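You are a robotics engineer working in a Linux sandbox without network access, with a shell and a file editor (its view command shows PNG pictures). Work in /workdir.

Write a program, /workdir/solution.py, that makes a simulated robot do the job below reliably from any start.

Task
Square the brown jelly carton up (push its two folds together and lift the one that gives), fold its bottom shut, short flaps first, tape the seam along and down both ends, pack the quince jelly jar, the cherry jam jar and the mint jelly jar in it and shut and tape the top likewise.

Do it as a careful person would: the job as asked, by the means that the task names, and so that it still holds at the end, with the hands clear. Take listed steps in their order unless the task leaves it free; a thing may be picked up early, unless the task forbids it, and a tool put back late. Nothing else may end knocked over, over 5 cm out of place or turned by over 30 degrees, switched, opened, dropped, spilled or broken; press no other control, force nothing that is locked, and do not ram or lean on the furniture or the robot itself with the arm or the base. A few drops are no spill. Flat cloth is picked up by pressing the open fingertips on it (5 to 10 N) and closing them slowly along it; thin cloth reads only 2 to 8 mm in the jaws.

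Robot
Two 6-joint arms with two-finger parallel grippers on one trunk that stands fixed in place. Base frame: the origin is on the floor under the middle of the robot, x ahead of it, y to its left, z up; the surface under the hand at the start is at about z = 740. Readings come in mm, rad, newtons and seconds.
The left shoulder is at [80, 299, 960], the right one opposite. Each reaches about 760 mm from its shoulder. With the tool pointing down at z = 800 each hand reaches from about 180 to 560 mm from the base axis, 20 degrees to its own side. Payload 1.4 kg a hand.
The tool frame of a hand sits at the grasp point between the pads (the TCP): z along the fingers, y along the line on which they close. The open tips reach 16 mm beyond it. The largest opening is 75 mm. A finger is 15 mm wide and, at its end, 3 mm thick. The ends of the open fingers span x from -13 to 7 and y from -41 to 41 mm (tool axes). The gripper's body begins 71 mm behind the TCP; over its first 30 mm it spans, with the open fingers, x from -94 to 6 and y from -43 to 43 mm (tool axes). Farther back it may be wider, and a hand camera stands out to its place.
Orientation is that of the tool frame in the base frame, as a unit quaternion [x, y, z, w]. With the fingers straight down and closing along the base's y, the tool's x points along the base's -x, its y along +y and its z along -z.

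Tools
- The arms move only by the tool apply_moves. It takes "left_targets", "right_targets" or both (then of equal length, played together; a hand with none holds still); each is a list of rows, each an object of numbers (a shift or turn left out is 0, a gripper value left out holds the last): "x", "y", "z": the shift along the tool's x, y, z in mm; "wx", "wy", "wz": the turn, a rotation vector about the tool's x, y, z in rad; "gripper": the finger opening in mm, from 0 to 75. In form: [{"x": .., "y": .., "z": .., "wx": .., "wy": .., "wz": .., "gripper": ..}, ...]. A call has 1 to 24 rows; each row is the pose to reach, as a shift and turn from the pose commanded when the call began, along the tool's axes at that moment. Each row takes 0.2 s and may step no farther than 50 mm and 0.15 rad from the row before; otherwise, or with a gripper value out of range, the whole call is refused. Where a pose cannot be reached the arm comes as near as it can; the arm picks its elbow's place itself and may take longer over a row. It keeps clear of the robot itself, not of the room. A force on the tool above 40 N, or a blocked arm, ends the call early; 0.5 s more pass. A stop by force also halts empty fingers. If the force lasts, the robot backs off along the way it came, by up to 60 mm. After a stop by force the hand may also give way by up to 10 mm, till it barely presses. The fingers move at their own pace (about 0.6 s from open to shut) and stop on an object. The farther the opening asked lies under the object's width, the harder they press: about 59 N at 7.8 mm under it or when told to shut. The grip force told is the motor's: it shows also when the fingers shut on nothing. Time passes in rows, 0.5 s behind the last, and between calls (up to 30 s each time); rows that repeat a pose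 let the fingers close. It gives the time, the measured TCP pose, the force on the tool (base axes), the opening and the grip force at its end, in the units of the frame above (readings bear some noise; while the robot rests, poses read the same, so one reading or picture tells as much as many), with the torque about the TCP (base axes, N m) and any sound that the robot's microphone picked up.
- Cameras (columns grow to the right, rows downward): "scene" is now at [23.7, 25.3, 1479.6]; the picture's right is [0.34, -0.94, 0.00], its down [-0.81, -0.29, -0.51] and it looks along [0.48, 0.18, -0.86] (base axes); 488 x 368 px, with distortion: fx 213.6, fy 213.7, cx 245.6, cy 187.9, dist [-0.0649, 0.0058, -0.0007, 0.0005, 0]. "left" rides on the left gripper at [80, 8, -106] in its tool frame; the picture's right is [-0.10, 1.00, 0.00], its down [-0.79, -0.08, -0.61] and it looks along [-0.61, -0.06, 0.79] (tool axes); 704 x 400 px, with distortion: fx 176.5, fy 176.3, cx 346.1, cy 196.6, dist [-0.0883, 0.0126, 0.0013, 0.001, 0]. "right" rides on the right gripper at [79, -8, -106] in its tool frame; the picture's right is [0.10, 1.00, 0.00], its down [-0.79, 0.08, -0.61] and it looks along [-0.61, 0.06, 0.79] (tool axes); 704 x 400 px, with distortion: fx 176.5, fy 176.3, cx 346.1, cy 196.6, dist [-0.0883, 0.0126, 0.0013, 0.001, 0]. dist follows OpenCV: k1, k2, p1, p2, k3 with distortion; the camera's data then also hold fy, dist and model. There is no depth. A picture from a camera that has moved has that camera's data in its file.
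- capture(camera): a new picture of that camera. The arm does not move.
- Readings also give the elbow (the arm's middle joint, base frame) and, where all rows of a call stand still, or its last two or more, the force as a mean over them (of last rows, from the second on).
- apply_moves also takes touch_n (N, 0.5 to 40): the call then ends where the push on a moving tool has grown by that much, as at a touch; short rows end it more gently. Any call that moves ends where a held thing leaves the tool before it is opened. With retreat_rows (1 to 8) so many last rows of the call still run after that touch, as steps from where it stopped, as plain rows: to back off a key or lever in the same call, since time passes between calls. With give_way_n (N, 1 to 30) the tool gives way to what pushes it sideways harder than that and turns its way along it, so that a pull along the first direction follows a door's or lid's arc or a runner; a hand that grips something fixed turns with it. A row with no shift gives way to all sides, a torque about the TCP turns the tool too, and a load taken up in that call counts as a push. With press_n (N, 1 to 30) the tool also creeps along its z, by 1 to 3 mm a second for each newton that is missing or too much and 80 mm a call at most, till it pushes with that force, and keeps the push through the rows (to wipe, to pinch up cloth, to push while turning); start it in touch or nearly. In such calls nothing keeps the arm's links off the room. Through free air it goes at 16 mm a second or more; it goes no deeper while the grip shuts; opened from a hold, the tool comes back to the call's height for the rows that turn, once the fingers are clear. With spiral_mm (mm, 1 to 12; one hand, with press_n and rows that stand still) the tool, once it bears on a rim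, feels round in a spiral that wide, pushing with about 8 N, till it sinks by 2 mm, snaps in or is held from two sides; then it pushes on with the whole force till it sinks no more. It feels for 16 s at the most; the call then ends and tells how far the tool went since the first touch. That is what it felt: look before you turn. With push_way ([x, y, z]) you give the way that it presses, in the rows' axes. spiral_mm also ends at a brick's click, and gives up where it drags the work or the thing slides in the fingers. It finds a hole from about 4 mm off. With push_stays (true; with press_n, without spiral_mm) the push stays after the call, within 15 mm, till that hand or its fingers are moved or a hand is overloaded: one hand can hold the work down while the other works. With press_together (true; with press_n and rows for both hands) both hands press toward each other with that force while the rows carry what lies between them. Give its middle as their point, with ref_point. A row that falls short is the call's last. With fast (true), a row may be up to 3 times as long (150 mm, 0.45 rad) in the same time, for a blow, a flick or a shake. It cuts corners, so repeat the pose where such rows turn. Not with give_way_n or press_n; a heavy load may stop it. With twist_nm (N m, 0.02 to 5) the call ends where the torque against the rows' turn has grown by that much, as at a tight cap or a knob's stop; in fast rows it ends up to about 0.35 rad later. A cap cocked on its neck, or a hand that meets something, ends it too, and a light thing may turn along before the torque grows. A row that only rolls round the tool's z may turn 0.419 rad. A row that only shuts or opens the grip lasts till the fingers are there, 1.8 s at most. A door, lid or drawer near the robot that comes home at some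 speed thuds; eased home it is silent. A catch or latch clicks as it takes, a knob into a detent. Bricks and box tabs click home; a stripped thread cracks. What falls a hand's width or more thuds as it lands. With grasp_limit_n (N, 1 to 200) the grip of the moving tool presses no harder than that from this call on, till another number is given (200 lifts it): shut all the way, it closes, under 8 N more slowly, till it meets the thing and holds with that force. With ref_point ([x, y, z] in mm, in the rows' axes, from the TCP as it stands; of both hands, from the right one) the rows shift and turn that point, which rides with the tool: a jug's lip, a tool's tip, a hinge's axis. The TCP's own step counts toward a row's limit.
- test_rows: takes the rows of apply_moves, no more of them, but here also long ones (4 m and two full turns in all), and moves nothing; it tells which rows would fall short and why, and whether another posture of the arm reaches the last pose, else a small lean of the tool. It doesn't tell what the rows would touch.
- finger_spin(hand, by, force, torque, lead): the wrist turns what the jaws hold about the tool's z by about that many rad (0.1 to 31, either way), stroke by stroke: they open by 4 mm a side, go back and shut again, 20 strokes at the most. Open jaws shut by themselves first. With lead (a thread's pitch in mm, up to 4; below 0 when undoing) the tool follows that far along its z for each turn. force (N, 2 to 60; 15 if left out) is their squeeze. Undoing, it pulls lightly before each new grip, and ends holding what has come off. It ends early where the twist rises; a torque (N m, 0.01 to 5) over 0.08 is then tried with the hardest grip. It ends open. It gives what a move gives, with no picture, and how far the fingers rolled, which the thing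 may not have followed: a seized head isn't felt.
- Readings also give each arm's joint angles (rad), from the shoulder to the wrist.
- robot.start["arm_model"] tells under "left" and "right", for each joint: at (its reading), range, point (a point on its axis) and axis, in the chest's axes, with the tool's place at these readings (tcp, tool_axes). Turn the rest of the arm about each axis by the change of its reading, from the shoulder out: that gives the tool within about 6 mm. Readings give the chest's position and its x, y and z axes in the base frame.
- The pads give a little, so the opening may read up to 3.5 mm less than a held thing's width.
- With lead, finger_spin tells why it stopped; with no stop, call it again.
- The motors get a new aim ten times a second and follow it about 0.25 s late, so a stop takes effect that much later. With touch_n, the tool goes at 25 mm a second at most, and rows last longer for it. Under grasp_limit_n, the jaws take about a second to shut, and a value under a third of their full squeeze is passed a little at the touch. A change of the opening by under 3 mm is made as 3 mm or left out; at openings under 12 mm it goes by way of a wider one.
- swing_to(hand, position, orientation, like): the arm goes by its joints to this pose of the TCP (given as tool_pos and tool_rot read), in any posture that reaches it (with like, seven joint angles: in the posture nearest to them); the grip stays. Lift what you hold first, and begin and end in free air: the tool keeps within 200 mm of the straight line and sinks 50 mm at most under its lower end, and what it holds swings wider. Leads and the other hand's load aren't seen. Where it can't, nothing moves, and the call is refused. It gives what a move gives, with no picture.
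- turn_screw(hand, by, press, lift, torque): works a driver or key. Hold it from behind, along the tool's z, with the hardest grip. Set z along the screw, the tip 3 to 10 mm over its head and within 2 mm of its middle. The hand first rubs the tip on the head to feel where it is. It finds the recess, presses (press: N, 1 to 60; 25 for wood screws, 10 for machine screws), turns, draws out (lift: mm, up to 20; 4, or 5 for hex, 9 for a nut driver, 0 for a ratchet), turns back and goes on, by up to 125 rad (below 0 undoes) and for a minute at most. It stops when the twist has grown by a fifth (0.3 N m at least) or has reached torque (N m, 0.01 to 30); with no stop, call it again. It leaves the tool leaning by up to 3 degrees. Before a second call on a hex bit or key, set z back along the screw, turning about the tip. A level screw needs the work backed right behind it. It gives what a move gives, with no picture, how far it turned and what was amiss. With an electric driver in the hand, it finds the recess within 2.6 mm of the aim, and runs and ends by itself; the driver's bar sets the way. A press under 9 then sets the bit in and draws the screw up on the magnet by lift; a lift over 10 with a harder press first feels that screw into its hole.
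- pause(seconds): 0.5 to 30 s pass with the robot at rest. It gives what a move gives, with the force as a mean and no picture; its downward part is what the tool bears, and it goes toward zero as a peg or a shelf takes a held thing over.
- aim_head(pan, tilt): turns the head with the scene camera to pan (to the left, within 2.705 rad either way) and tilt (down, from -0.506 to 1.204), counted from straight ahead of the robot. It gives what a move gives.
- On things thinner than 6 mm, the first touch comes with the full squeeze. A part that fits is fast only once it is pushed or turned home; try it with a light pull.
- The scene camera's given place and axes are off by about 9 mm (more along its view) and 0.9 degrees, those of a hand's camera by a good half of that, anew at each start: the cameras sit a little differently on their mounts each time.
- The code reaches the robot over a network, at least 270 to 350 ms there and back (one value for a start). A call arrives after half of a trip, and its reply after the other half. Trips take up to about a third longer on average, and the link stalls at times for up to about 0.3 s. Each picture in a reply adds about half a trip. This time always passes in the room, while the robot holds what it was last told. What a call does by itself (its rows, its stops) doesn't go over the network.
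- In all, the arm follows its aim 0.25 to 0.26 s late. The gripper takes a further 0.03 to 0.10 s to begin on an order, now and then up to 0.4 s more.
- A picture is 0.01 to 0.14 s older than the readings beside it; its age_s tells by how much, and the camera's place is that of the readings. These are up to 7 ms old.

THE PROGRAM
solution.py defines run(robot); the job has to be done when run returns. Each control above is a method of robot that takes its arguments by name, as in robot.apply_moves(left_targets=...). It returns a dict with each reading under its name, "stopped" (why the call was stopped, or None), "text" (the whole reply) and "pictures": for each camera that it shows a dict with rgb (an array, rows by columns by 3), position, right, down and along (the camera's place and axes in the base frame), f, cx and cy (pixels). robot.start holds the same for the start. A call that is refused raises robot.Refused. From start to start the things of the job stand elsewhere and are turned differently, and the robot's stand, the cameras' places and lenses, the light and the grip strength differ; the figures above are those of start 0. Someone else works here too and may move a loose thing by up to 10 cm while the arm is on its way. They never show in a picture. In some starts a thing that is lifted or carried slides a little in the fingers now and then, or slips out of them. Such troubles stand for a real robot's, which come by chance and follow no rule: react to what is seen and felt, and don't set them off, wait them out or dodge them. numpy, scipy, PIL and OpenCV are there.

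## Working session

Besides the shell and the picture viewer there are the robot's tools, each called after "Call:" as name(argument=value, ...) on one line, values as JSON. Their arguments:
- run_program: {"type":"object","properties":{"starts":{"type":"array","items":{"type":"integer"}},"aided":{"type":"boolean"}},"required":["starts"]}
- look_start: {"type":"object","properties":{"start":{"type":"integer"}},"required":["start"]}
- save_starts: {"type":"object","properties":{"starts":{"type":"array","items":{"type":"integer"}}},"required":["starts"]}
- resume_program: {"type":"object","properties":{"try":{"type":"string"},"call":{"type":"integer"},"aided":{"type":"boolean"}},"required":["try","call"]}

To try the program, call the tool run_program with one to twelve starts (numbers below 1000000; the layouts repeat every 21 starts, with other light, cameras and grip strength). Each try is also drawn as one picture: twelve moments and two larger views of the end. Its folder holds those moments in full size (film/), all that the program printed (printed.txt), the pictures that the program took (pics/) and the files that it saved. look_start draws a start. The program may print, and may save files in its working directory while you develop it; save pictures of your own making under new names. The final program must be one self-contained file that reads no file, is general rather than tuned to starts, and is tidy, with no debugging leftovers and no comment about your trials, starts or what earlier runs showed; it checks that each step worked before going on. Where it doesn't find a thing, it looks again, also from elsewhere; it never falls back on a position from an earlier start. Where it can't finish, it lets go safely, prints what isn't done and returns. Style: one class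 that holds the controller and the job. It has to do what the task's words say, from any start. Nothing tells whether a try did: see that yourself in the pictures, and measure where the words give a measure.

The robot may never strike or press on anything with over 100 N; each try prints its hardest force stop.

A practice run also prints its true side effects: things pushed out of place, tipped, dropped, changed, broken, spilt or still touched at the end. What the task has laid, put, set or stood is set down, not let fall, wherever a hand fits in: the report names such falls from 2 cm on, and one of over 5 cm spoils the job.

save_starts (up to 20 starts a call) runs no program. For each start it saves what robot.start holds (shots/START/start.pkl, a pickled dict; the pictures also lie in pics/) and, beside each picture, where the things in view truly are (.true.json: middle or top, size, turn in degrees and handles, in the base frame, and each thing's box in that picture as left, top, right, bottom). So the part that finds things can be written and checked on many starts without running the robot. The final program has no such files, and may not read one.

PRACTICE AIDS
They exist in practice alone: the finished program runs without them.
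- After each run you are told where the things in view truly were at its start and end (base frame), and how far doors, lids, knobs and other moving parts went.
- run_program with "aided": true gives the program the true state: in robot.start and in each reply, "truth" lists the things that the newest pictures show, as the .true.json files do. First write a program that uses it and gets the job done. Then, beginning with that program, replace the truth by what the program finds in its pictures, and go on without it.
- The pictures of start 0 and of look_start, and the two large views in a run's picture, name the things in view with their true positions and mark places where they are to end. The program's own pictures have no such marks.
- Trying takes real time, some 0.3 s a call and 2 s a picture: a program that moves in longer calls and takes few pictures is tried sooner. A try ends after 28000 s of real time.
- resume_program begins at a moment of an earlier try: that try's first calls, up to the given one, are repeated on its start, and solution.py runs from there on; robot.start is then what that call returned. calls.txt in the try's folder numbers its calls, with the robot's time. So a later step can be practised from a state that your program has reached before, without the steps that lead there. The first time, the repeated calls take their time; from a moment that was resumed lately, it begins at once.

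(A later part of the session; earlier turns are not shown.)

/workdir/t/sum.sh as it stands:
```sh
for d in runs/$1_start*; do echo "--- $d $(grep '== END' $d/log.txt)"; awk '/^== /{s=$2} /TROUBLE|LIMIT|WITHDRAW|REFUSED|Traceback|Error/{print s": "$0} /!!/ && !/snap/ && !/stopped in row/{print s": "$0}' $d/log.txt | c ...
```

Call:
run_program(starts=[136,138,139,140,141,142,143,144,145,146,147,149], aided=true)

```text
start 136: the program ran to its end; ended at 1224 s after 598 calls; force stops 0; side effects: none; picture: runs/088_start136/film.png
truly, at the start (base frame, mm): quince jelly jar middle [367.0, 50.0, 776.0], turned 95.0 degrees; brown jelly carton inside top [463.0, 188.0, 818.0], turned -62.0 degrees; cherry jam jar middle [517.0, 378.0, 776.0], turned -54.0 degrees; mint jelly jar middle [451.0, -70.0, 776.0], turned 66.0 degrees; brown jelly carton left bottom flap middle [411.0, 200.0, 748.0], turned to 0.0 degrees (shut 90.0, open 0.0); brown jelly carton front bottom flap middle [424.0, 167.0, 742.0], turned to 0.0 degrees (shut 90.0, open 0.0); brown jelly carton left wall middle [486.0, 239.0, 748.0], turned to 2.0 degrees (shut 90.0, open 0.0); brown jelly carton left top flap middle [561.0, 279.0, 748.0], turned to 0.0 degrees (shut 90.0, open 0.0); brown jelly carton back bottom flap middle [494.0, 34.0, 751.0], turned to 0.0 degrees (shut 90.0, open 0.0); brown jelly carton front top flap middle [581.0, 250.0, 742.0], turned to 0.0 degrees (shut 90.0, open 0.0); brown jelly carton back wall middle [572.0, 76.0, 751.0], turned to 178.0 degrees (shut 90.0, open 0.0); brown jelly carton right bottom flap middle [514.0, 5.0, 744.0], turned to -0.0 degrees (shut 90.0, open 0.0); brown jelly carton back top flap middle [651.0, 117.0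, 751.0], turned to 0.0 degrees (shut 90.0, open 0.0)
truly, at the end (base frame, mm): brown jelly carton middle [411.0, -66.0, 792.0], turned 150.0 degrees; brown jelly carton right wall middle [349.0, 58.0, 792.0], turned to 87.4 degrees (shut 90.0, open 0.0); brown jelly carton right top flap middle [383.0, 41.0, 839.0], turned to 90.0 degrees (shut 90.0, open 0.0); brown jelly carton front top flap middle [430.0, -33.0, 843.0], turned to 90.2 degrees (shut 90.0, open 0.0)
truly, parts that move: brown jelly carton left bottom flap turns from 90 (shut) to 0 (open) degrees: 0 at the start, 0 to 154.1 on the way, 89.7 at the end; brown jelly carton front bottom flap turns from 90 (shut) to 0 (open) degrees: 0 at the start, -1.5 to 90.4 on the way, 90 at the end; brown jelly carton left wall turns from 90 (shut) to 0 (open) degrees: 2 at the start, 2 to 135 on the way, 87.4 at the end; brown jelly carton left top flap turns from 90 (shut) to 0 (open) degrees: 0 at the start, 0 to 160 on the way, 95.6 at the end; brown jelly carton back bottom flap turns from 90 (shut) to 0 (open) degrees: 0 at the start, -1.5 to 90.3 on the way, 90 at the end; brown jelly carton front top flap turns from 90 (shut) to 0 (open) degrees: 0 at the start, -3.7 to 90.4 on the way, 90.2 at the end; brown jelly carton back wall turns from 90 (shut) to 0 (open) degrees: 178 at the start, 45 to 178 on the way, 92.6 at the end; brown jelly carton right bottom flap turns from 90 (shut) to 0 (open) degrees: -0 at the start, -0 to 152.6 on the way, 89.7 at the end

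start 138: the program ran to its end; ended at 1276 s after 657 calls; force stops 0; side effects: none; picture: runs/088_start138/film.png
truly, at the start (base frame, mm): quince jelly jar middle [760.0, 237.0, 776.0], turned -120.0 degrees; brown jelly carton inside top [537.0, 10.0, 818.0], turned 163.0 degrees; cherry jam jar middle [544.0, 261.0, 776.0], turned -121.0 degrees; mint jelly jar middle [490.0, -302.0, 776.0], turned 164.0 degrees; brown jelly carton back top flap middle [355.0, -74.0, 751.0], turned to 0.0 degrees (shut 90.0, open 0.0); brown jelly carton back wall middle [380.0, 11.0, 751.0], turned to 178.0 degrees (shut 90.0, open 0.0); brown jelly carton back bottom flap middle [406.0, 96.0, 751.0], turned to 0.0 degrees (shut 90.0, open 0.0); brown jelly carton front top flap middle [498.0, -117.0, 742.0], turned to 0.0 degrees (shut 90.0, open 0.0); brown jelly carton left top flap middle [533.0, -124.0, 748.0], turned to 0.0 degrees (shut 90.0, open 0.0); brown jelly carton left wall middle [557.0, -43.0, 748.0], turned to 2.0 degrees (shut 90.0, open 0.0); brown jelly carton front bottom flap middle [550.0, 53.0, 742.0], turned to 0.0 degrees (shut 90.0, open 0.0); brown jelly carton left bottom flap middle [582.0, 39.0, 748.0], turned to 0.0 degrees (shut 90.0, open 0.0)
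truly, at the end (base frame, mm): brown jelly carton middle [410.0, -73.0, 792.0], turned 149.0 degrees; blue tape gun middle [578.0, -457.0, 769.0], turned 9.0 degrees; brown jelly carton right wall middle [352.0, 52.0, 792.0], turned to 87.4 degrees (shut 90.0, open 0.0); brown jelly carton right top flap middle [385.0, 33.0, 839.0], turned to 90.0 degrees (shut 90.0, open 0.0)
truly, parts that move: brown jelly carton back top flap turns from 90 (shut) to 0 (open) degrees: 0 at the start, -1 to 90.3 on the way, 90.3 at the end; brown jelly carton back wall turns from 90 (shut) to 0 (open) degrees: 178 at the start, 45 to 178 on the way, 92.6 at the end; brown jelly carton back bottom flap turns from 90 (shut) to 0 (open) degrees: 0 at the start, 0 to 90.4 on the way, 90 at the end; brown jelly carton front top flap turns from 90 (shut) to 0 (open) degrees: 0 at the start, -3.4 to 90.4 on the way, 90.3 at the end; brown jelly carton left top flap turns from 90 (shut) to 0 (open) degrees: 0 at the start, 0 to 158.8 on the way, 94.9 at the end; brown jelly carton left wall turns from 90 (shut) to 0 (open) degrees: 2 at the start, 2 to 135 on the way, 87.4 at the end; brown jelly carton front bottom flap turns from 90 (shut) to 0 (open) degrees: 0 at the start, 0 to 90.4 on the way, 90 at the end; brown jelly carton left bottom flap turns from 90 (shut) to 0 (open) degrees: 0 at the start, 0 to 159.6 on the way, 92.1 at the end

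start 139: the program ran to its end; ended at 1128 s after 562 calls; force stops 0; side effects: none; picture: runs/088_start139/film.png
truly, at the start (base frame, mm): quince jelly jar middle [332.0, 233.0, 776.0], turned 123.0 degrees; brown jelly carton inside top [474.0, 192.0, 818.0], turned -126.0 degrees; cherry jam jar middle [479.0, 371.0, 776.0], turned 115.0 degrees; mint jelly jar middle [362.0, -189.0, 776.0], turned -76.0 degrees; brown jelly carton back bottom flap middle [350.0, 97.0, 751.0], turned to 0.0 degrees (shut 90.0, open 0.0); brown jelly carton front bottom flap middle [438.0, 218.0, 742.0], turned to 0.0 degrees (shut 90.0, open 0.0); brown jelly carton left bottom flap middle [462.0, 244.0, 748.0], turned to 0.0 degrees (shut 90.0, open 0.0); brown jelly carton back wall middle [421.0, 44.0, 751.0], turned to 178.0 degrees (shut 90.0, open 0.0); brown jelly carton back top flap middle [493.0, -8.0, 751.0], turned to 0.0 degrees (shut 90.0, open 0.0); brown jelly carton left wall middle [531.0, 194.0, 748.0], turned to 2.0 degrees (shut 90.0, open 0.0); brown jelly carton left top flap middle [599.0, 143.0, 748.0], turned to 0.0 degrees (shut 90.0, open 0.0)
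truly, at the end (base frame, mm): brown jelly carton middle [399.0, -73.0, 792.0], turned 148.0 degrees; brown jelly carton right wall middle [341.0, 53.0, 792.0], turned to 87.4 degrees (shut 90.0, open 0.0); blue tape gun middle [587.0, -305.0, 769.0], turned 9.0 degrees; brown jelly carton right top flap middle [374.0, 34.0, 839.0], turned to 90.0 degrees (shut 90.0, open 0.0); brown jelly carton front top flap middle [419.0, -40.0, 843.0], turned to 90.3 degrees (shut 90.0, open 0.0)
truly, parts that move: brown jelly carton back bottom flap turns from 90 (shut) to 0 (open) degrees: 0 at the start, 0 to 90.4 on the way, 90 at the end; brown jelly carton front bottom flap turns from 90 (shut) to 0 (open) degrees: 0 at the start, 0 to 90.4 on the way, 90 at the end; brown jelly carton left bottom flap turns from 90 (shut) to 0 (open) degrees: 0 at the start, 0 to 155.5 on the way, 89.8 at the end; brown jelly carton back wall turns from 90 (shut) to 0 (open) degrees: 178 at the start, 45 to 178 on the way, 92.6 at the end; brown jelly carton back top flap turns from 90 (shut) to 0 (open) degrees: 0 at the start, -1.1 to 90.3 on the way, 90.3 at the end; brown jelly carton left wall turns from 90 (shut) to 0 (open) degrees: 2 at the start, 2 to 135 on the way, 87.4 at the end; brown jelly carton left top flap turns from 90 (shut) to 0 (open) degrees: 0 at the start, 0 to 159.1 on the way, 95.1 at the end; brown jelly carton front top flap turns from 90 (shut) to 0 (open) degrees: 0 at the start, -2.9 to 90.4 on the way, 90.3 at the end

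start 140: the program ran to its end; ended at 1237 s after 584 calls; force stops 0; side effects: none; picture: runs/088_start140/film.png
truly, at the start (base frame, mm): quince jelly jar middle [594.0, 201.0, 776.0], turned -83.0 degrees; brown jelly carton inside top [410.0, 52.0, 818.0], turned -179.0 degrees; cherry jam jar middle [392.0, 242.0, 776.0], turned 131.0 degrees; mint jelly jar middle [393.0, -243.0, 776.0], turned -53.0 degrees; brown jelly carton back top flap middle [261.0, -83.0, 751.0], turned to 0.0 degrees (shut 90.0, open 0.0); brown jelly carton front top flap middle [411.0, -82.0, 742.0], turned to 0.0 degrees (shut 90.0, open 0.0); brown jelly carton back bottom flap middle [259.0, 94.0, 751.0], turned to 0.0 degrees (shut 90.0, open 0.0); brown jelly carton back wall middle [260.0, 6.0, 751.0], turned to 178.0 degrees (shut 90.0, open 0.0); brown jelly carton left top flap middle [446.0, -77.0, 748.0], turned to 0.0 degrees (shut 90.0, open 0.0); brown jelly carton front bottom flap middle [409.0, 96.0, 742.0], turned to 0.0 degrees (shut 90.0, open 0.0); brown jelly carton left bottom flap middle [444.0, 93.0, 748.0], turned to 0.0 degrees (shut 90.0, open 0.0); brown jelly carton left wall middle [445.0, 8.0, 748.0], turned to 2.0 degrees (shut 90.0, open 0.0); blue tape gun middle [539.0, -406.0, 769.0], turned 10.0 degrees
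truly, at the end (base frame, mm): brown jelly carton middle [417.0, -60.0, 792.0], turned 150.0 degrees; blue tape gun middle [534.0, -406.0, 769.0], turned 10.0 degrees; brown jelly carton right wall middle [355.0, 64.0, 792.0], turned to 87.4 degrees (shut 90.0, open 0.0); brown jelly carton right top flap middle [388.0, 46.0, 839.0], turned to 90.0 degrees (shut 90.0, open 0.0)
truly, parts that move: brown jelly carton back top flap turns from 90 (shut) to 0 (open) degrees: 0 at the start, -0.9 to 90.3 on the way, 90.3 at the end; brown jelly carton front top flap turns from 90 (shut) to 0 (open) degrees: 0 at the start, -3.1 to 90.4 on the way, 90.2 at the end; brown jelly carton back bottom flap turns from 90 (shut) to 0 (open) degrees: 0 at the start, 0 to 90.4 on the way, 90 at the end; brown jelly carton back wall turns from 90 (shut) to 0 (open) degrees: 178 at the start, 45 to 178 on the way, 92.6 at the end; brown jelly carton left top flap turns from 90 (shut) to 0 (open) degrees: 0 at the start, 0 to 159.3 on the way, 95.4 at the end; brown jelly carton front bottom flap turns from 90 (shut) to 0 (open) degrees: 0 at the start, 0 to 90.4 on the way, 90 at the end; brown jelly carton left bottom flap turns from 90 (shut) to 0 (open) degrees: 0 at the start, 0 to 156.8 on the way, 90.4 at the end; brown jelly carton left wall turns from 90 (shut) to 0 (open) degrees: 2 at the start, 2 to 135 on the way, 87.4 at the end

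start 141: the program ran to its end; ended at 1145 s after 596 calls; force stops 0; side effects: none; picture: runs/088_start141/film.png
truly, at the start (base frame, mm): brown jelly carton middle [501.0, -155.0, 742.0], turned -96.0 degrees; quince jelly jar middle [607.0, 189.0, 776.0], turned -35.0 degrees; brown jelly carton inside top [457.0, -151.0, 818.0], turned -96.0 degrees; cherry jam jar middle [512.0, 142.0, 776.0], turned 31.0 degrees; mint jelly jar middle [268.0, -332.0, 776.0], turned -16.0 degrees; brown jelly carton front bottom flap middle [413.0, -146.0, 742.0], turned to 0.0 degrees (shut 90.0, open 0.0); brown jelly carton left bottom flap middle [420.0, -112.0, 748.0], turned to 0.0 degrees (shut 90.0, open 0.0); brown jelly carton back bottom flap middle [397.0, -295.0, 751.0], turned to 0.0 degrees (shut 90.0, open 0.0); brown jelly carton left wall middle [505.0, -120.0, 748.0], turned to 2.0 degrees (shut 90.0, open 0.0); brown jelly carton back wall middle [486.0, -304.0, 751.0], turned to 178.0 degrees (shut 90.0, open 0.0); brown jelly carton left top flap middle [589.0, -129.0, 748.0], turned to 0.0 degrees (shut 90.0, open 0.0); brown jelly carton back top flap middle [574.0, -314.0, 751.0], turned to 0.0 degrees (shut 90.0, open 0.0)
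truly, at the end (base frame, mm): brown jelly carton middle [412.0, -62.0, 792.0], turned 151.0 degrees; blue tape gun middle [584.0, -507.0, 769.0], turned 9.0 degrees; brown jelly carton right wall middle [349.0, 61.0, 792.0], turned to 87.4 degrees (shut 90.0, open 0.0); brown jelly carton right top flap middle [383.0, 44.0, 839.0], turned to 90.0 degrees (shut 90.0, open 0.0)
truly, parts that move: brown jelly carton front bottom flap turns from 90 (shut) to 0 (open) degrees: 0 at the start, 0 to 90.4 on the way, 90 at the end; brown jelly carton left bottom flap turns from 90 (shut) to 0 (open) degrees: 0 at the start, 0 to 155.9 on the way, 89.8 at the end; brown jelly carton back bottom flap turns from 90 (shut) to 0 (open) degrees: 0 at the start, 0 to 90.4 on the way, 90 at the end; brown jelly carton left wall turns from 90 (shut) to 0 (open) degrees: 2 at the start, 2 to 135 on the way, 87.4 at the end; brown jelly carton back wall turns from 90 (shut) to 0 (open) degrees: 178 at the start, 45 to 178 on the way, 92.6 at the end; brown jelly carton left top flap turns from 90 (shut) to 0 (open) degrees: 0 at the start, 0 to 159.3 on the way, 95.1 at the end; brown jelly carton back top flap turns from 90 (shut) to 0 (open) degrees: 0 at the start, -1.1 to 90.3 on the way, 90.3 at the end; brown jelly carton front top flap turns from 90 (shut) to 0 (open) degrees: 0 at the start, -3.3 to 90.4 on the way, 90.3 at the end

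start 142: the program ran to its end; ended at 1151 s after 578 calls; force stops 0; side effects: none; picture: runs/088_start142/film.png
truly, at the start (base frame, mm): quince jelly jar middle [440.0, 344.0, 776.0], turned -19.0 degrees; brown jelly carton inside top [531.0, 155.0, 818.0], turned 179.0 degrees; cherry jam jar middle [648.0, 319.0, 776.0], turned -87.0 degrees; mint jelly jar middle [526.0, -114.0, 776.0], turned 62.0 degrees; brown jelly carton back top flap middle [379.0, 24.0, 751.0], turned to 0.0 degrees (shut 90.0, open 0.0); brown jelly carton back bottom flap middle [381.0, 201.0, 751.0], turned to 0.0 degrees (shut 90.0, open 0.0); brown jelly carton back wall middle [380.0, 112.0, 751.0], turned to 178.0 degrees (shut 90.0, open 0.0); brown jelly carton front bottom flap middle [531.0, 199.0, 742.0], turned to 0.0 degrees (shut 90.0, open 0.0); brown jelly carton front top flap middle [529.0, 22.0, 742.0], turned to 0.0 degrees (shut 90.0, open 0.0); brown jelly carton left bottom flap middle [566.0, 195.0, 748.0], turned to 0.0 degrees (shut 90.0, open 0.0); brown jelly carton left top flap middle [564.0, 25.0, 748.0], turned to 0.0 degrees (shut 90.0, open 0.0); brown jelly carton left wall middle [565.0, 110.0, 748.0], turned to 2.0 degrees (shut 90.0, open 0.0)
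truly, at the end (base frame, mm): brown jelly carton middle [415.0, -69.0, 792.0], turned 150.0 degrees; brown jelly carton right wall middle [354.0, 55.0, 792.0], turned to 87.4 degrees (shut 90.0, open 0.0); brown jelly carton right top flap middle [388.0, 38.0, 839.0], turned to 90.0 degrees (shut 90.0, open 0.0)
truly, parts that move: brown jelly carton back top flap turns from 90 (shut) to 0 (open) degrees: 0 at the start, -1.3 to 90.3 on the way, 90.3 at the end; brown jelly carton back bottom flap turns from 90 (shut) to 0 (open) degrees: 0 at the start, 0 to 90.4 on the way, 90 at the end; brown jelly carton back wall turns from 90 (shut) to 0 (open) degrees: 178 at the start, 45 to 178 on the way, 92.6 at the end; brown jelly carton front bottom flap turns from 90 (shut) to 0 (open) degrees: 0 at the start, 0 to 90.4 on the way, 90 at the end; brown jelly carton front top flap turns from 90 (shut) to 0 (open) degrees: 0 at the start, -3.5 to 90.4 on the way, 90.3 at the end; brown jelly carton left bottom flap turns from 90 (shut) to 0 (open) degrees: 0 at the start, 0 to 155.6 on the way, 89.8 at the end; brown jelly carton left top flap turns from 90 (shut) to 0 (open) degrees: 0 at the start, 0 to 159.4 on the way, 95.2 at the end; brown jelly carton left wall turns from 90 (shut) to 0 (open) degrees: 2 at the start, 2 to 135 on the way, 87.4 at the end

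start 143: the program ran to its end; ended at 1207 s after 616 calls; force stops 0; side effects: none; picture: runs/088_start143/film.png
truly, at the start (base frame, mm): quince jelly jar middle [378.0, 227.0, 776.0], turned -114.0 degrees; brown jelly carton inside top [477.0, 42.0, 818.0], turned -94.0 degrees; cherry jam jar middle [695.0, 165.0, 776.0], turned 164.0 degrees; mint jelly jar middle [485.0, -277.0, 776.0], turned -120.0 degrees; brown jelly carton left bottom flap middle [440.0, 80.0, 748.0], turned to 0.0 degrees (shut 90.0, open 0.0); brown jelly carton front bottom flap middle [433.0, 45.0, 742.0], turned to 0.0 degrees (shut 90.0, open 0.0); brown jelly carton back bottom flap middle [422.0, -105.0, 751.0], turned to 0.0 degrees (shut 90.0, open 0.0); brown jelly carton left wall middle [524.0, 73.0, 748.0], turned to 2.0 degrees (shut 90.0, open 0.0); brown jelly carton back wall middle [511.0, -111.0, 751.0], turned to 178.0 degrees (shut 90.0, open 0.0); brown jelly carton left top flap middle [609.0, 67.0, 748.0], turned to 0.0 degrees (shut 90.0, open 0.0); brown jelly carton back top flap middle [599.0, -118.0, 751.0], turned to 0.0 degrees (shut 90.0, open 0.0)
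truly, at the end (base frame, mm): brown jelly carton middle [414.0, -71.0, 792.0], turned 149.0 degrees; blue tape gun middle [539.0, -404.0, 769.0], turned 11.0 degrees; brown jelly carton right wall middle [354.0, 54.0, 792.0], turned to 87.4 degrees (shut 90.0, open 0.0); brown jelly carton right top flap middle [387.0, 36.0, 839.0], turned to 90.0 degrees (shut 90.0, open 0.0)
truly, parts that move: brown jelly carton left bottom flap turns from 90 (shut) to 0 (open) degrees: 0 at the start, 0 to 157.2 on the way, 90.3 at the end; brown jelly carton front bottom flap turns from 90 (shut) to 0 (open) degrees: 0 at the start, 0 to 90.4 on the way, 90 at the end; brown jelly carton back bottom flap turns from 90 (shut) to 0 (open) degrees: 0 at the start, 0 to 90.4 on the way, 90 at the end; brown jelly carton left wall turns from 90 (shut) to 0 (open) degrees: 2 at the start, 2 to 135 on the way, 87.4 at the end; brown jelly carton back wall turns from 90 (shut) to 0 (open) degrees: 178 at the start, 45 to 178 on the way, 92.6 at the end; brown jelly carton left top flap turns from 90 (shut) to 0 (open) degrees: 0 at the start, 0 to 160 on the way, 95.6 at the end; brown jelly carton back top flap turns from 90 (shut) to 0 (open) degrees: 0 at the start, -1.3 to 90.3 on the way, 90.3 at the end; brown jelly carton front top flap turns from 90 (shut) to 0 (open) degrees: 0 at the start, -4.8 to 90.4 on the way, 90.3 at the end

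start 144: the program ran to its end; ended at 1219 s after 629 calls; force stops 0; side effects: none; picture: runs/088_start144/film.png
truly, at the start (base frame, mm): quince jelly jar middle [640.0, 177.0, 776.0], turned -172.0 degrees; brown jelly carton inside top [407.0, -49.0, 818.0], turned -75.0 degrees; cherry jam jar middle [465.0, 223.0, 776.0], turned 2.0 degrees; mint jelly jar middle [316.0, -172.0, 776.0], turned 143.0 degrees; brown jelly carton front bottom flap middle [364.0, -60.0, 742.0], turned to 0.0 degrees (shut 90.0, open 0.0); brown jelly carton left bottom flap middle [359.0, -25.0, 748.0], turned to 0.0 degrees (shut 90.0, open 0.0); brown jelly carton back bottom flap middle [402.0, -205.0, 751.0], turned to 0.0 degrees (shut 90.0, open 0.0); brown jelly carton left wall middle [441.0, -4.0, 748.0], turned to 2.0 degrees (shut 90.0, open 0.0); brown jelly carton back wall middle [488.0, -183.0, 751.0], turned to 178.0 degrees (shut 90.0, open 0.0); brown jelly carton left top flap middle [524.0, 17.0, 748.0], turned to 0.0 degrees (shut 90.0, open 0.0); brown jelly carton front top flap middle [536.0, -16.0, 742.0], turned to 0.0 degrees (shut 90.0, open 0.0); brown jelly carton back top flap middle [574.0, -161.0, 751.0], turned to 0.0 degrees (shut 90.0, open 0.0)
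truly, at the end (base frame, mm): brown jelly carton middle [412.0, -66.0, 792.0], turned 149.0 degrees; blue tape gun middle [535.0, -510.0, 769.0], turned 10.0 degrees; brown jelly carton right wall middle [353.0, 59.0, 792.0], turned to 87.4 degrees (shut 90.0, open 0.0); brown jelly carton right top flap middle [386.0, 41.0, 839.0], turned to 90.0 degrees (shut 90.0, open 0.0)
truly, parts that move: brown jelly carton front bottom flap turns from 90 (shut) to 0 (open) degrees: 0 at the start, 0 to 90.4 on the way, 90 at the end; brown jelly carton left bottom flap turns from 90 (shut) to 0 (open) degrees: 0 at the start, 0 to 156.4 on the way, 90.1 at the end; brown jelly carton back bottom flap turns from 90 (shut) to 0 (open) degrees: 0 at the start, 0 to 90.4 on the way, 90 at the end; brown jelly carton left wall turns from 90 (shut) to 0 (open) degrees: 2 at the start, 2 to 135 on the way, 87.4 at the end; brown jelly carton back wall turns from 90 (shut) to 0 (open) degrees: 178 at the start, 45 to 178 on the way, 92.6 at the end; brown jelly carton left top flap turns from 90 (shut) to 0 (open) degrees: 0 at the start, 0 to 159.7 on the way, 95.4 at the end; brown jelly carton front top flap turns from 90 (shut) to 0 (open) degrees: 0 at the start, -3.8 to 90.4 on the way, 90.2 at the end; brown jelly carton back top flap turns from 90 (shut) to 0 (open) degrees: 0 at the start, -1.4 to 90.3 on the way, 90.3 at the end

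start 145: the program ran to its end; ended at 1266 s after 626 calls; force stops 0; side effects: none; picture: runs/088_start145/film.png
truly, at the start (base frame, mm): quince jelly jar middle [526.0, 181.0, 776.0], turned 167.0 degrees; brown jelly carton inside top [506.0, -40.0, 818.0], turned -117.0 degrees; cherry jam jar middle [671.0, 142.0, 776.0], turned 76.0 degrees; mint jelly jar middle [293.0, -161.0, 776.0], turned -175.0 degrees; brown jelly carton back bottom flap middle [399.0, -154.0, 751.0], turned to 0.0 degrees (shut 90.0, open 0.0); brown jelly carton right bottom flap middle [386.0, -187.0, 744.0], turned to -0.0 degrees (shut 90.0, open 0.0); brown jelly carton front bottom flap middle [467.0, -20.0, 742.0], turned to 0.0 degrees (shut 90.0, open 0.0); brown jelly carton back wall middle [478.0, -194.0, 751.0], turned to 178.0 degrees (shut 90.0, open 0.0); brown jelly carton left bottom flap middle [486.0, 9.0, 748.0], turned to 0.0 degrees (shut 90.0, open 0.0); brown jelly carton left wall middle [562.0, -29.0, 748.0], turned to 2.0 degrees (shut 90.0, open 0.0); brown jelly carton back top flap middle [557.0, -235.0, 751.0], turned to 0.0 degrees (shut 90.0, open 0.0)
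truly, at the end (base frame, mm): brown jelly carton middle [406.0, -71.0, 792.0], turned 150.0 degrees; blue tape gun middle [580.0, -456.0, 769.0], turned 10.0 degrees; brown jelly carton right wall middle [345.0, 53.0, 792.0], turned to 87.4 degrees (shut 90.0, open 0.0); brown jelly carton right top flap middle [379.0, 35.0, 839.0], turned to 90.0 degrees (shut 90.0, open 0.0)
truly, parts that move: brown jelly carton back bottom flap turns from 90 (shut) to 0 (open) degrees: 0 at the start, 0 to 90.4 on the way, 90 at the end; brown jelly carton right bottom flap turns from 90 (shut) to 0 (open) degrees: -0 at the start, -0 to 156.4 on the way, 89.7 at the end; brown jelly carton front bottom flap turns from 90 (shut) to 0 (open) degrees: 0 at the start, 0 to 90.4 on the way, 90 at the end; brown jelly carton back wall turns from 90 (shut) to 0 (open) degrees: 178 at the start, 45 to 178 on the way, 92.6 at the end; brown jelly carton left bottom flap turns from 90 (shut) to 0 (open) degrees: 0 at the start, 0 to 155.5 on the way, 89.8 at the end; brown jelly carton left wall turns from 90 (shut) to 0 (open) degrees: 2 at the start, 2 to 135 on the way, 87.4 at the end; brown jelly carton back top flap turns from 90 (shut) to 0 (open) degrees: 0 at the start, -0.9 to 90.3 on the way, 90.3 at the end; brown jelly carton left top flap turns from 90 (shut) to 0 (open) degrees: 0 at the start, 0 to 160 on the way, 95.6 at the end
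solution.py:2194: UserWarning: Optimal rotation is not uniquely or poorly defined for the given sets of vectors.
  A = np.array(A); B = np.array(B, float); R = Rotation.align_vectors(B - B.mean(0), A - A.mean(0))[0].as_matrix(); o = B.mean(0) - R @ A.mean(0)

start 146: the program ran to its end; ended at 1266 s after 653 calls; force stops 0; side effects: none; picture: runs/088_start146/film.png
truly, at the start (base frame, mm): quince jelly jar middle [413.0, 246.0, 776.0], turned 89.0 degrees; brown jelly carton inside top [442.0, 114.0, 818.0], turned -139.0 degrees; cherry jam jar middle [569.0, 252.0, 776.0], turned 93.0 degrees; mint jelly jar middle [303.0, -209.0, 776.0], turned 171.0 degrees; brown jelly carton back bottom flap middle [300.0, 48.0, 751.0], turned to 0.0 degrees (shut 90.0, open 0.0); brown jelly carton back wall middle [359.0, -18.0, 751.0], turned to 178.0 degrees (shut 90.0, open 0.0); brown jelly carton back top flap middle [417.0, -85.0, 751.0], turned to 0.0 degrees (shut 90.0, open 0.0); brown jelly carton front bottom flap middle [413.0, 147.0, 742.0], turned to 0.0 degrees (shut 90.0, open 0.0); brown jelly carton left bottom flap middle [442.0, 167.0, 748.0], turned to 0.0 degrees (shut 90.0, open 0.0); brown jelly carton left wall middle [498.0, 104.0, 748.0], turned to 2.0 degrees (shut 90.0, open 0.0); brown jelly carton left top flap middle [554.0, 40.0, 748.0], turned to 0.0 degrees (shut 90.0, open 0.0)
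truly, at the end (base frame, mm): brown jelly carton middle [399.0, -74.0, 792.0], turned 149.0 degrees; blue tape gun middle [540.0, -403.0, 769.0], turned 10.0 degrees; brown jelly carton right wall middle [341.0, 52.0, 792.0], turned to 87.4 degrees (shut 90.0, open 0.0); brown jelly carton right top flap middle [374.0, 33.0, 839.0], turned to 89.9 degrees (shut 90.0, open 0.0)
truly, parts that move: brown jelly carton back bottom flap turns from 90 (shut) to 0 (open) degrees: 0 at the start, 0 to 90.4 on the way, 90 at the end; brown jelly carton back wall turns from 90 (shut) to 0 (open) degrees: 178 at the start, 45 to 178 on the way, 92.6 at the end; brown jelly carton back top flap turns from 90 (shut) to 0 (open) degrees: 0 at the start, -1.3 to 90.3 on the way, 90.2 at the end; brown jelly carton front bottom flap turns from 90 (shut) to 0 (open) degrees: 0 at the start, 0 to 90.4 on the way, 90 at the end; brown jelly carton left bottom flap turns from 90 (shut) to 0 (open) degrees: 0 at the start, 0 to 156.3 on the way, 90.2 at the end; brown jelly carton left wall turns from 90 (shut) to 0 (open) degrees: 2 at the start, 2 to 135 on the way, 87.4 at the end; brown jelly carton left top flap turns from 90 (shut) to 0 (open) degrees: 0 at the start, 0 to 159.3 on the way, 95.2 at the end; brown jelly carton front top flap turns from 90 (shut) to 0 (open) degrees: 0 at the start, -4.8 to 90.4 on the way, 90.2 at the end

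start 147: the program ran to its end; ended at 1311 s after 657 calls; force stops 0; side effects: none; picture: runs/088_start147/film.png
truly, at the start (base frame, mm): brown jelly carton middle [488.0, 136.0, 742.0], turned 8.0 degrees; quince jelly jar middle [372.0, 409.0, 776.0], turned 60.0 degrees; brown jelly carton inside top [494.0, 92.0, 818.0], turned 8.0 degrees; cherry jam jar middle [264.0, 201.0, 776.0], turned 71.0 degrees; mint jelly jar middle [477.0, -93.0, 776.0], turned 130.0 degrees; brown jelly carton left top flap middle [441.0, 215.0, 748.0], turned to 0.0 degrees (shut 90.0, open 0.0); brown jelly carton left bottom flap middle [465.0, 47.0, 748.0], turned to 0.0 degrees (shut 90.0, open 0.0); brown jelly carton front top flap middle [475.0, 224.0, 742.0], turned to 0.0 degrees (shut 90.0, open 0.0); brown jelly carton left wall middle [453.0, 131.0, 748.0], turned to 2.0 degrees (shut 90.0, open 0.0); brown jelly carton front bottom flap middle [500.0, 48.0, 742.0], turned to 0.0 degrees (shut 90.0, open 0.0); brown jelly carton back top flap middle [623.0, 245.0, 751.0], turned to 0.0 degrees (shut 90.0, open 0.0); brown jelly carton back bottom flap middle [648.0, 69.0, 751.0], turned to 0.0 degrees (shut 90.0, open 0.0); brown jelly carton back wall middle [636.0, 157.0, 751.0], turned to 178.0 degrees (shut 90.0, open 0.0)
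truly, at the end (base frame, mm): brown jelly carton middle [408.0, -60.0, 792.0], turned 150.0 degrees; blue tape gun middle [557.0, -307.0, 769.0], turned 11.0 degrees; brown jelly carton right wall middle [349.0, 64.0, 792.0], turned to 88.7 degrees (shut 90.0, open 0.0); brown jelly carton right top flap middle [383.0, 45.0, 839.0], turned to 90.0 degrees (shut 90.0, open 0.0)
truly, parts that move: brown jelly carton left top flap turns from 90 (shut) to 0 (open) degrees: 0 at the start, 0 to 160 on the way, 95.6 at the end; brown jelly carton left bottom flap turns from 90 (shut) to 0 (open) degrees: 0 at the start, 0 to 155.7 on the way, 90 at the end; brown jelly carton front top flap turns from 90 (shut) to 0 (open) degrees: 0 at the start, -4.1 to 90.6 on the way, 90.3 at the end; brown jelly carton left wall turns from 90 (shut) to 0 (open) degrees: 2 at the start, 2 to 135 on the way, 88.7 at the end; brown jelly carton front bottom flap turns from 90 (shut) to 0 (open) degrees: 0 at the start, 0 to 90.5 on the way, 90 at the end; brown jelly carton back top flap turns from 90 (shut) to 0 (open) degrees: 0 at the start, -1.1 to 90.3 on the way, 90.3 at the end; brown jelly carton back bottom flap turns from 90 (shut) to 0 (open) degrees: 0 at the start, 0 to 90.4 on the way, 90 at the end; brown jelly carton back wall turns from 90 (shut) to 0 (open) degrees: 178 at the start, 45 to 178 on the way, 91.3 at the end

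start 149: the program ran to its end; ended at 1208 s after 614 calls; force stops 0; side effects: none; picture: runs/088_start149/film.png
truly, at the start (base frame, mm): quince jelly jar middle [328.0, 112.0, 776.0], turned 173.0 degrees; brown jelly carton inside top [431.0, 179.0, 818.0], turned -62.0 degrees; cherry jam jar middle [430.0, 440.0, 776.0], turned 23.0 degrees; mint jelly jar middle [641.0, -50.0, 776.0], turned -101.0 degrees; brown jelly carton left bottom flap middle [379.0, 192.0, 748.0], turned to 0.0 degrees (shut 90.0, open 0.0); brown jelly carton front bottom flap middle [392.0, 159.0, 742.0], turned to 0.0 degrees (shut 90.0, open 0.0); brown jelly carton left wall middle [455.0, 231.0, 748.0], turned to 2.0 degrees (shut 90.0, open 0.0); brown jelly carton back bottom flap middle [462.0, 26.0, 751.0], turned to 0.0 degrees (shut 90.0, open 0.0); brown jelly carton left top flap middle [530.0, 270.0, 748.0], turned to 0.0 degrees (shut 90.0, open 0.0); brown jelly carton front top flap middle [550.0, 241.0, 742.0], turned to 0.0 degrees (shut 90.0, open 0.0); brown jelly carton back wall middle [540.0, 67.0, 751.0], turned to 178.0 degrees (shut 90.0, open 0.0); brown jelly carton back top flap middle [619.0, 108.0, 751.0], turned to 0.0 degrees (shut 90.0, open 0.0)
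truly, at the end (base frame, mm): brown jelly carton middle [417.0, -43.0, 792.0], turned 151.0 degrees; quince jelly jar middle [401.0, 84.0, 783.0], turned -120.0 degrees; brown jelly carton inside top [454.0, 24.0, 748.0], turned 151.0 degrees; cherry jam jar middle [409.0, 28.0, 783.0], turned -3.0 degrees; mint jelly jar middle [468.0, 39.0, 779.0], turned -179.0 degrees; brown jelly carton right wall middle [357.0, 79.0, 792.0], turned to 89.8 degrees (shut 90.0, open 0.0); brown jelly carton right top flap middle [390.0, 60.0, 841.0], turned to 87.2 degrees (shut 90.0, open 0.0); brown jelly carton back top flap middle [477.0, 65.0, 866.0], turned to 52.2 degrees (shut 90.0, open 0.0)
truly, parts that move: brown jelly carton left bottom flap turns from 90 (shut) to 0 (open) degrees: 0 at the start, 0 to 153 on the way, 89.7 at the end; brown jelly carton front bottom flap turns from 90 (shut) to 0 (open) degrees: 0 at the start, 0 to 90.5 on the way, 90 at the end; brown jelly carton left wall turns from 90 (shut) to 0 (open) degrees: 2 at the start, 2 to 135 on the way, 89.8 at the end; brown jelly carton back bottom flap turns from 90 (shut) to 0 (open) degrees: 0 at the start, 0 to 90.5 on the way, 90 at the end; brown jelly carton left top flap turns from 90 (shut) to 0 (open) degrees: 0 at the start, 0 to 160.7 on the way, 96.1 at the end; brown jelly carton front top flap turns from 90 (shut) to 0 (open) degrees: 0 at the start, -1.5 to 90.7 on the way, 53 at the end; brown jelly carton back wall turns from 90 (shut) to 0 (open) degrees: 178 at the start, 45 to 178 on the way, 90.2 at the end; brown jelly carton back top flap turns from 90 (shut) to 0 (open) degrees: 0 at the start, -0.8 to 90.3 on the way, 52.2 at the end
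Not done shut and tape the top no hand reaches there
```

```bash
cd /workdir; bash t/sum.sh 088 170 7
```

```text
--- runs/088_start136 == END call 598 t=1223
4: TROUBLE #105 the grip missed ['slide:1558', 'take_stock:1375', 'clear_jars:1483', 'shift_jar:1435', 'take_jar:1409', 'pick:2244', 'pick:1096']
    flaps [92. 78.] flaps [94. 88.] hub_shift [ 4.5 -0. -1.4] taped 1.0 taped 1.0 taped 1.0 flaps [62. 92.] flaps [88. 84.] hub_shift [ 2.2 -0.2 -3.1] taped 1.0 taped 1.0 taped 1.0
--- runs/088_start138 == END call 657 t=1276
17: TROUBLE #632 the grip gives way ['return_gun:1992', 'carry_gun:1976', 'take_gun:1968', 'pick:2244', 'pick:1101']
    flaps [94. 92.] flaps [84. 88.] hub_shift [ 2.4 -0.3 2.4] taped 1.0 taped 1.0 taped 1.0 flaps [60. 92.] flaps [88. 84.] hub_shift [ 3.1 -0.5 1.2] taped 1.0 taped 1.0 taped 1.0
--- runs/088_start139 == END call 562 t=1127
8:   LIMIT -0.02 left 3 [388.4 108.2 825.8]
    flaps [94. 92.] flaps [96. 90.] hub_shift [ 2.5 0.3 -0.9] taped 1.0 taped 1.0 taped 1.0 flaps [60. 94.] flaps [ 88. 100.] hub_shift [1. 0. 0.9] taped 1.0 taped 1.0 taped 1.0
--- runs/088_start140 == END call 584 t=1236
    flaps [94. 94.] flaps [82. 90.] hub_shift [0.7 0.8 3.4] taped 1.0 taped 1.0 taped 1.0 flaps [62. 94.] flaps [88. 88.] hub_shift [-0.3 0.5 2.3] taped 1.0 taped 1.0 taped 1.0
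--- runs/088_start141 == END call 596 t=1144
4: TROUBLE #91 the grip missed ['slide:1558', 'take_stock:1375', 'clear_jars:1483', 'shift_jar:1435', 'take_jar:1409', 'pick:2244', 'pick:1096']
    flaps [92. 96.] flaps [94. 88.] hub_shift [ 3.1 -0.1 2.2] taped 1.0 taped 1.0 taped 1.0 flaps [62. 94.] flaps [88. 84.] hub_shift [ 2.5 -0.1 -0.4] taped 1.0 taped 1.0 taped 1.0
--- runs/088_start142 == END call 578 t=1151
5:    !! #153 apply_moves None ["right hand out of reach, approached as far as the arm can: row 1 (row 1: the arm can't take that pose from this posture; short by 0.0 mm 
5: TROUBLE #153 a pose was out of reach ['<lambda>:2118', 'carry_gun:1977', 'put_gun:2003', 'put:1114', 'release:2246', 'release:1108', 'follow:974', 'move:971', 'play:22
    flaps [94. 96.] flaps [96. 90.] hub_shift [ 2.9 -0.3 1.8] taped 1.0 taped 0.9166666666666666 taped 1.0 flaps [62. 92.] flaps [88. 80.] hub_shift [ 3.6 -0.1 -0.3] taped 1.0 taped 1.0 taped 1.0
--- runs/088_start143 == END call 616 t=1206
    flaps [82. 92.] flaps [94. 88.] hub_shift [ 1.7 0.5 -1.2] taped 1.0 taped 1.0 taped 1.0 flaps [60. 92.] flaps [86. 88.] hub_shift [ 2.7 0.2 -1.2] taped 1.0 taped 1.0 taped 1.0
--- runs/088_start144 == END call 629 t=1218
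    flaps [94. 96.] flaps [84. 88.] hub_shift [ 7.2 0.5 -0.8] taped 1.0 taped 1.0 taped 1.0 flaps [64. 92.] flaps [90. 84.] hub_shift [-1.3 0. 1.9] taped 1.0 taped 1.0 taped 1.0
--- runs/088_start145 == END call 626 t=1265
    flaps [96. 96.] flaps [84. 88.] hub_shift [ 3.2 0.4 -0.6] taped 1.0 taped 1.0 taped 1.0 flaps [60. 96.] flaps [88. 84.] hub_shift [2.1 0.3 0.9] taped 1.0 taped 1.0 taped 1.0
--- runs/088_start146 == END call 653 t=1266
13: TROUBLE #429 stopped in row 3 (left hand): the held thing left the tool; the commanded pose is now the measured one ['pack:1507', 'take_jar:1409', 'pick:2244', 'pick:
13:   LIMIT -0.02 left 3 [455.2 508.6 979.6]
14: TROUBLE #472 stopped in row 3 (right hand): the held thing left the tool; the commanded pose is now the measured one ['pack:1507', 'take_jar:1409', 'pick:2244', 'pick
    flaps [94. 96.] flaps [84. 90.] hub_shift [ 2.3 0.2 -3. ] taped 1.0 taped 1.0 taped 1.0 flaps [60. 94.] flaps [88. 90.] hub_shift [ 1.1 -0.1 5.9] taped 1.0 taped 1.0 taped 1.0
--- runs/088_start147 == END call 657 t=1310
4: TROUBLE #88 the grip gives way ['slide:1558', 'take_stock:1375', 'clear_jars:1483', 'shift_jar:1435', 'take_jar:1409', 'pick:2244', 'pick:1101']
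10: TROUBLE #335 the tape gun has slid in the fingers ['seal:2017', 'tape:2052', 'gun_shift:2094']
17: TROUBLE #630 the grip gives way ['return_gun:1992', 'carry_gun:1976', 'take_gun:1968', 'pick:2244', 'pick:1101']
17: WITHDRAW FAILED stopped in row 1 (right hand): the held thing left the tool; the commanded pose is now the measured one
    flaps [92. 96.] flaps [94. 90.] hub_shift [10.8 -0. 0.6] flaps [50. 54.] flaps [96. 98.] hub_shift [ 4.8 1. -0.7] taped 1.0 taped 1.0 taped 1.0 flaps [62. 94.] flaps [88. 82.] hub_shift [5.6 0.7 2.1] taped 1.0 taped 1.0 taped 1.0
--- runs/088_start149 == END call 614 t=1208
10: TROUBLE #304 the tape gun has slid in the fingers ['seal:2017', 'tape:2052', 'gun_shift:2094']
10: TROUBLE #347 the tape gun has slid in the fingers ['seal:2017', 'tape:2052', 'gun_shift:2094']
16: TROUBLE #589 stopped in row 6 (right hand): the held thing left the tool; the commanded pose is now the measured one ['seal:2017', 'tape:2050', 'travel:1066', 'play:2
16: TROUBLE #597 no hand reaches there ['seal:2011', 'carry_gun:1975', 'best:1597']
16: TROUBLE #600 no hand reaches there ['seal:2011', 'carry_gun:1975', 'best:1597']
16: TROUBLE #603 no hand reaches there ['seal:2011', 'carry_gun:1975', 'best:1597']
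16: TROUBLE #606 no hand reaches there ['seal:2011', 'carry_gun:1975', 'best:1597']
    flaps [92. 96.] flaps [94. 90.] hub_shift [ 4.2 -0.4 -10.3] flaps [54. 54.] flaps [96. 98.] hub_shift [10.2 -0.7 -2.1] flaps [54. 54.] flaps [ 94. 100.] hub_shift [ 1.4 -0.4 -5.1] taped 1.0 taped 1.0 taped 1.0 flaps [ 60. 104.] flaps [84. 82.]
```

```bash
cd /workdir && sed -n '/== 16/,$p' runs/088_start149/log.txt | grep -v "lag" | cut -c1-220 | head -40; grep -n "pick right\|gun \[" runs/088_start149/log.txt | cut -c1-200; cat t/p1.py
```

```text
== 16 shut and tape the top call 539 t=1080 cpu=33
  #539 jars  | quin[423  90 783] cher[380  54 783] mint[421  10 779] blue[ 630 -277  769]y60
  #547 measure scene 0.91 upright [447.   17.7 149.9  89.6] | true [454.   24.  792.4] 150.6 open 90 tilt 0 ft=1 rt=61
  flaps [84. 82.] true [454.   24.4 792.3] 150.9 open 90 tilt 0 fb=90 ft=90 rb=89 rt=90 bb=90 bt=90 lb=89 lt=96
  #583 pick right [ 609.7 -337.4  764. ] z [0.17, 0.29, -0.94] | quin[401  84 783] cher[409  28 783] mint[468  39 779] blue[ 630 -277  769]y60
    width 21.8
   !! #589 apply_moves stopped in row 6 (right hand): the held thing left the tool; the commanded pose is now the measured one ['stopped in row 6 (right hand): the held thing left the tool; the commanded pose is now the 
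TROUBLE #589 stopped in row 6 (right hand): the held thing left the tool; the commanded pose is now the measured one ['seal:2017', 'tape:2050', 'travel:1066', 'play:2258', 'play:955']
  #597 gun [ 637. -286.  769.] 73 1 | mint[468  39 779]
TROUBLE #597 no hand reaches there ['seal:2011', 'carry_gun:1975', 'best:1597']
TROUBLE #600 no hand reaches there ['seal:2011', 'carry_gun:1975', 'best:1597']
TROUBLE #603 no hand reaches there ['seal:2011', 'carry_gun:1975', 'best:1597']
TROUBLE #606 no hand reaches there ['seal:2011', 'carry_gun:1975', 'best:1597']
TROUBLE #609 no hand reaches there ['seal:2011', 'carry_gun:1975', 'best:1597']
TROUBLE #612 no hand reaches there ['seal:2011', 'carry_gun:1975', 'best:1597']
== END call 614 t=1208
6:  #60 gun [803. -56. 769.] 55 1 | mint[641 -50 776]
18:  #73 gun [ 756. -114.  769.] 26 1 | mint[641 -50 776]
38:  #152 pick right [ 672.5 -172.   764. ] z [0.64, 0.3, -0.71] | quin[323 547 776] cher[440 541 776] mint[315 663 776] blue[ 762 -106  769]y26
41:  #164 gun [ 624. -286.  769.] 61 1 | mint[315 663 776]
45:  #216 gun [ 620. -286.  769.] 60 1 | blue[ 632 -280  769]y60
105:  #295 pick right [ 612.7 -338.8  764. ] z [0.17, 0.3, -0.94] | cher[440 541 776] blue[ 632 -280  769]y60
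126:  #316 gun [ 630. -288.  769.] 61 1 | mint[315 663 776]
146:  #338 pick right [ 624.3 -341.8  764. ] z [0.17, 0.3, -0.94] | cher[440 541 776] blue[ 642 -282  769]y61
167:  #359 gun [ 637. -284.  769.] 60 1 | mint[315 663 776]
187:  #381 pick right [ 634.2 -338.2  764. ] z [0.17, 0.29, -0.94] | cher[440 541 776] blue[ 648 -278  769]y60
231:  #430 gun [ 618. -284.  769.] 60 1 | blue[ 630 -277  769]y60
298:  #583 pick right [ 609.7 -337.4  764. ] z [0.17, 0.29, -0.94] | quin[401  84 783] cher[409  28 783] mint[468  39 779] blue[ 630 -277  769]y60
311:  #597 gun [ 637. -286.  769.] 73 1 | mint[468  39 779]
# p1.py RUN call... : recorded pictures
exec(open('/workdir/t/lib.py').read())
ims=[]
for a in sys.argv[1:]:
    if '_start' in a: D=load(a); continue
    m=int(a)
    while D[m][0]!='capture': m+=1
    c=D[m][1]['camera']; im=D[m][2]['pictures'][c]['rgb'][...,::-1].copy()
    if c=='scene': im=cv2.resize(im[30:300,10:485],(704,400),interpolation=cv2.INTER_CUBIC)
    cv2.putText(im,'%d %s'%(m,c),(5,15),0,.5,(0,0,255),1); ims.append(im)
sheet(ims,2)
```

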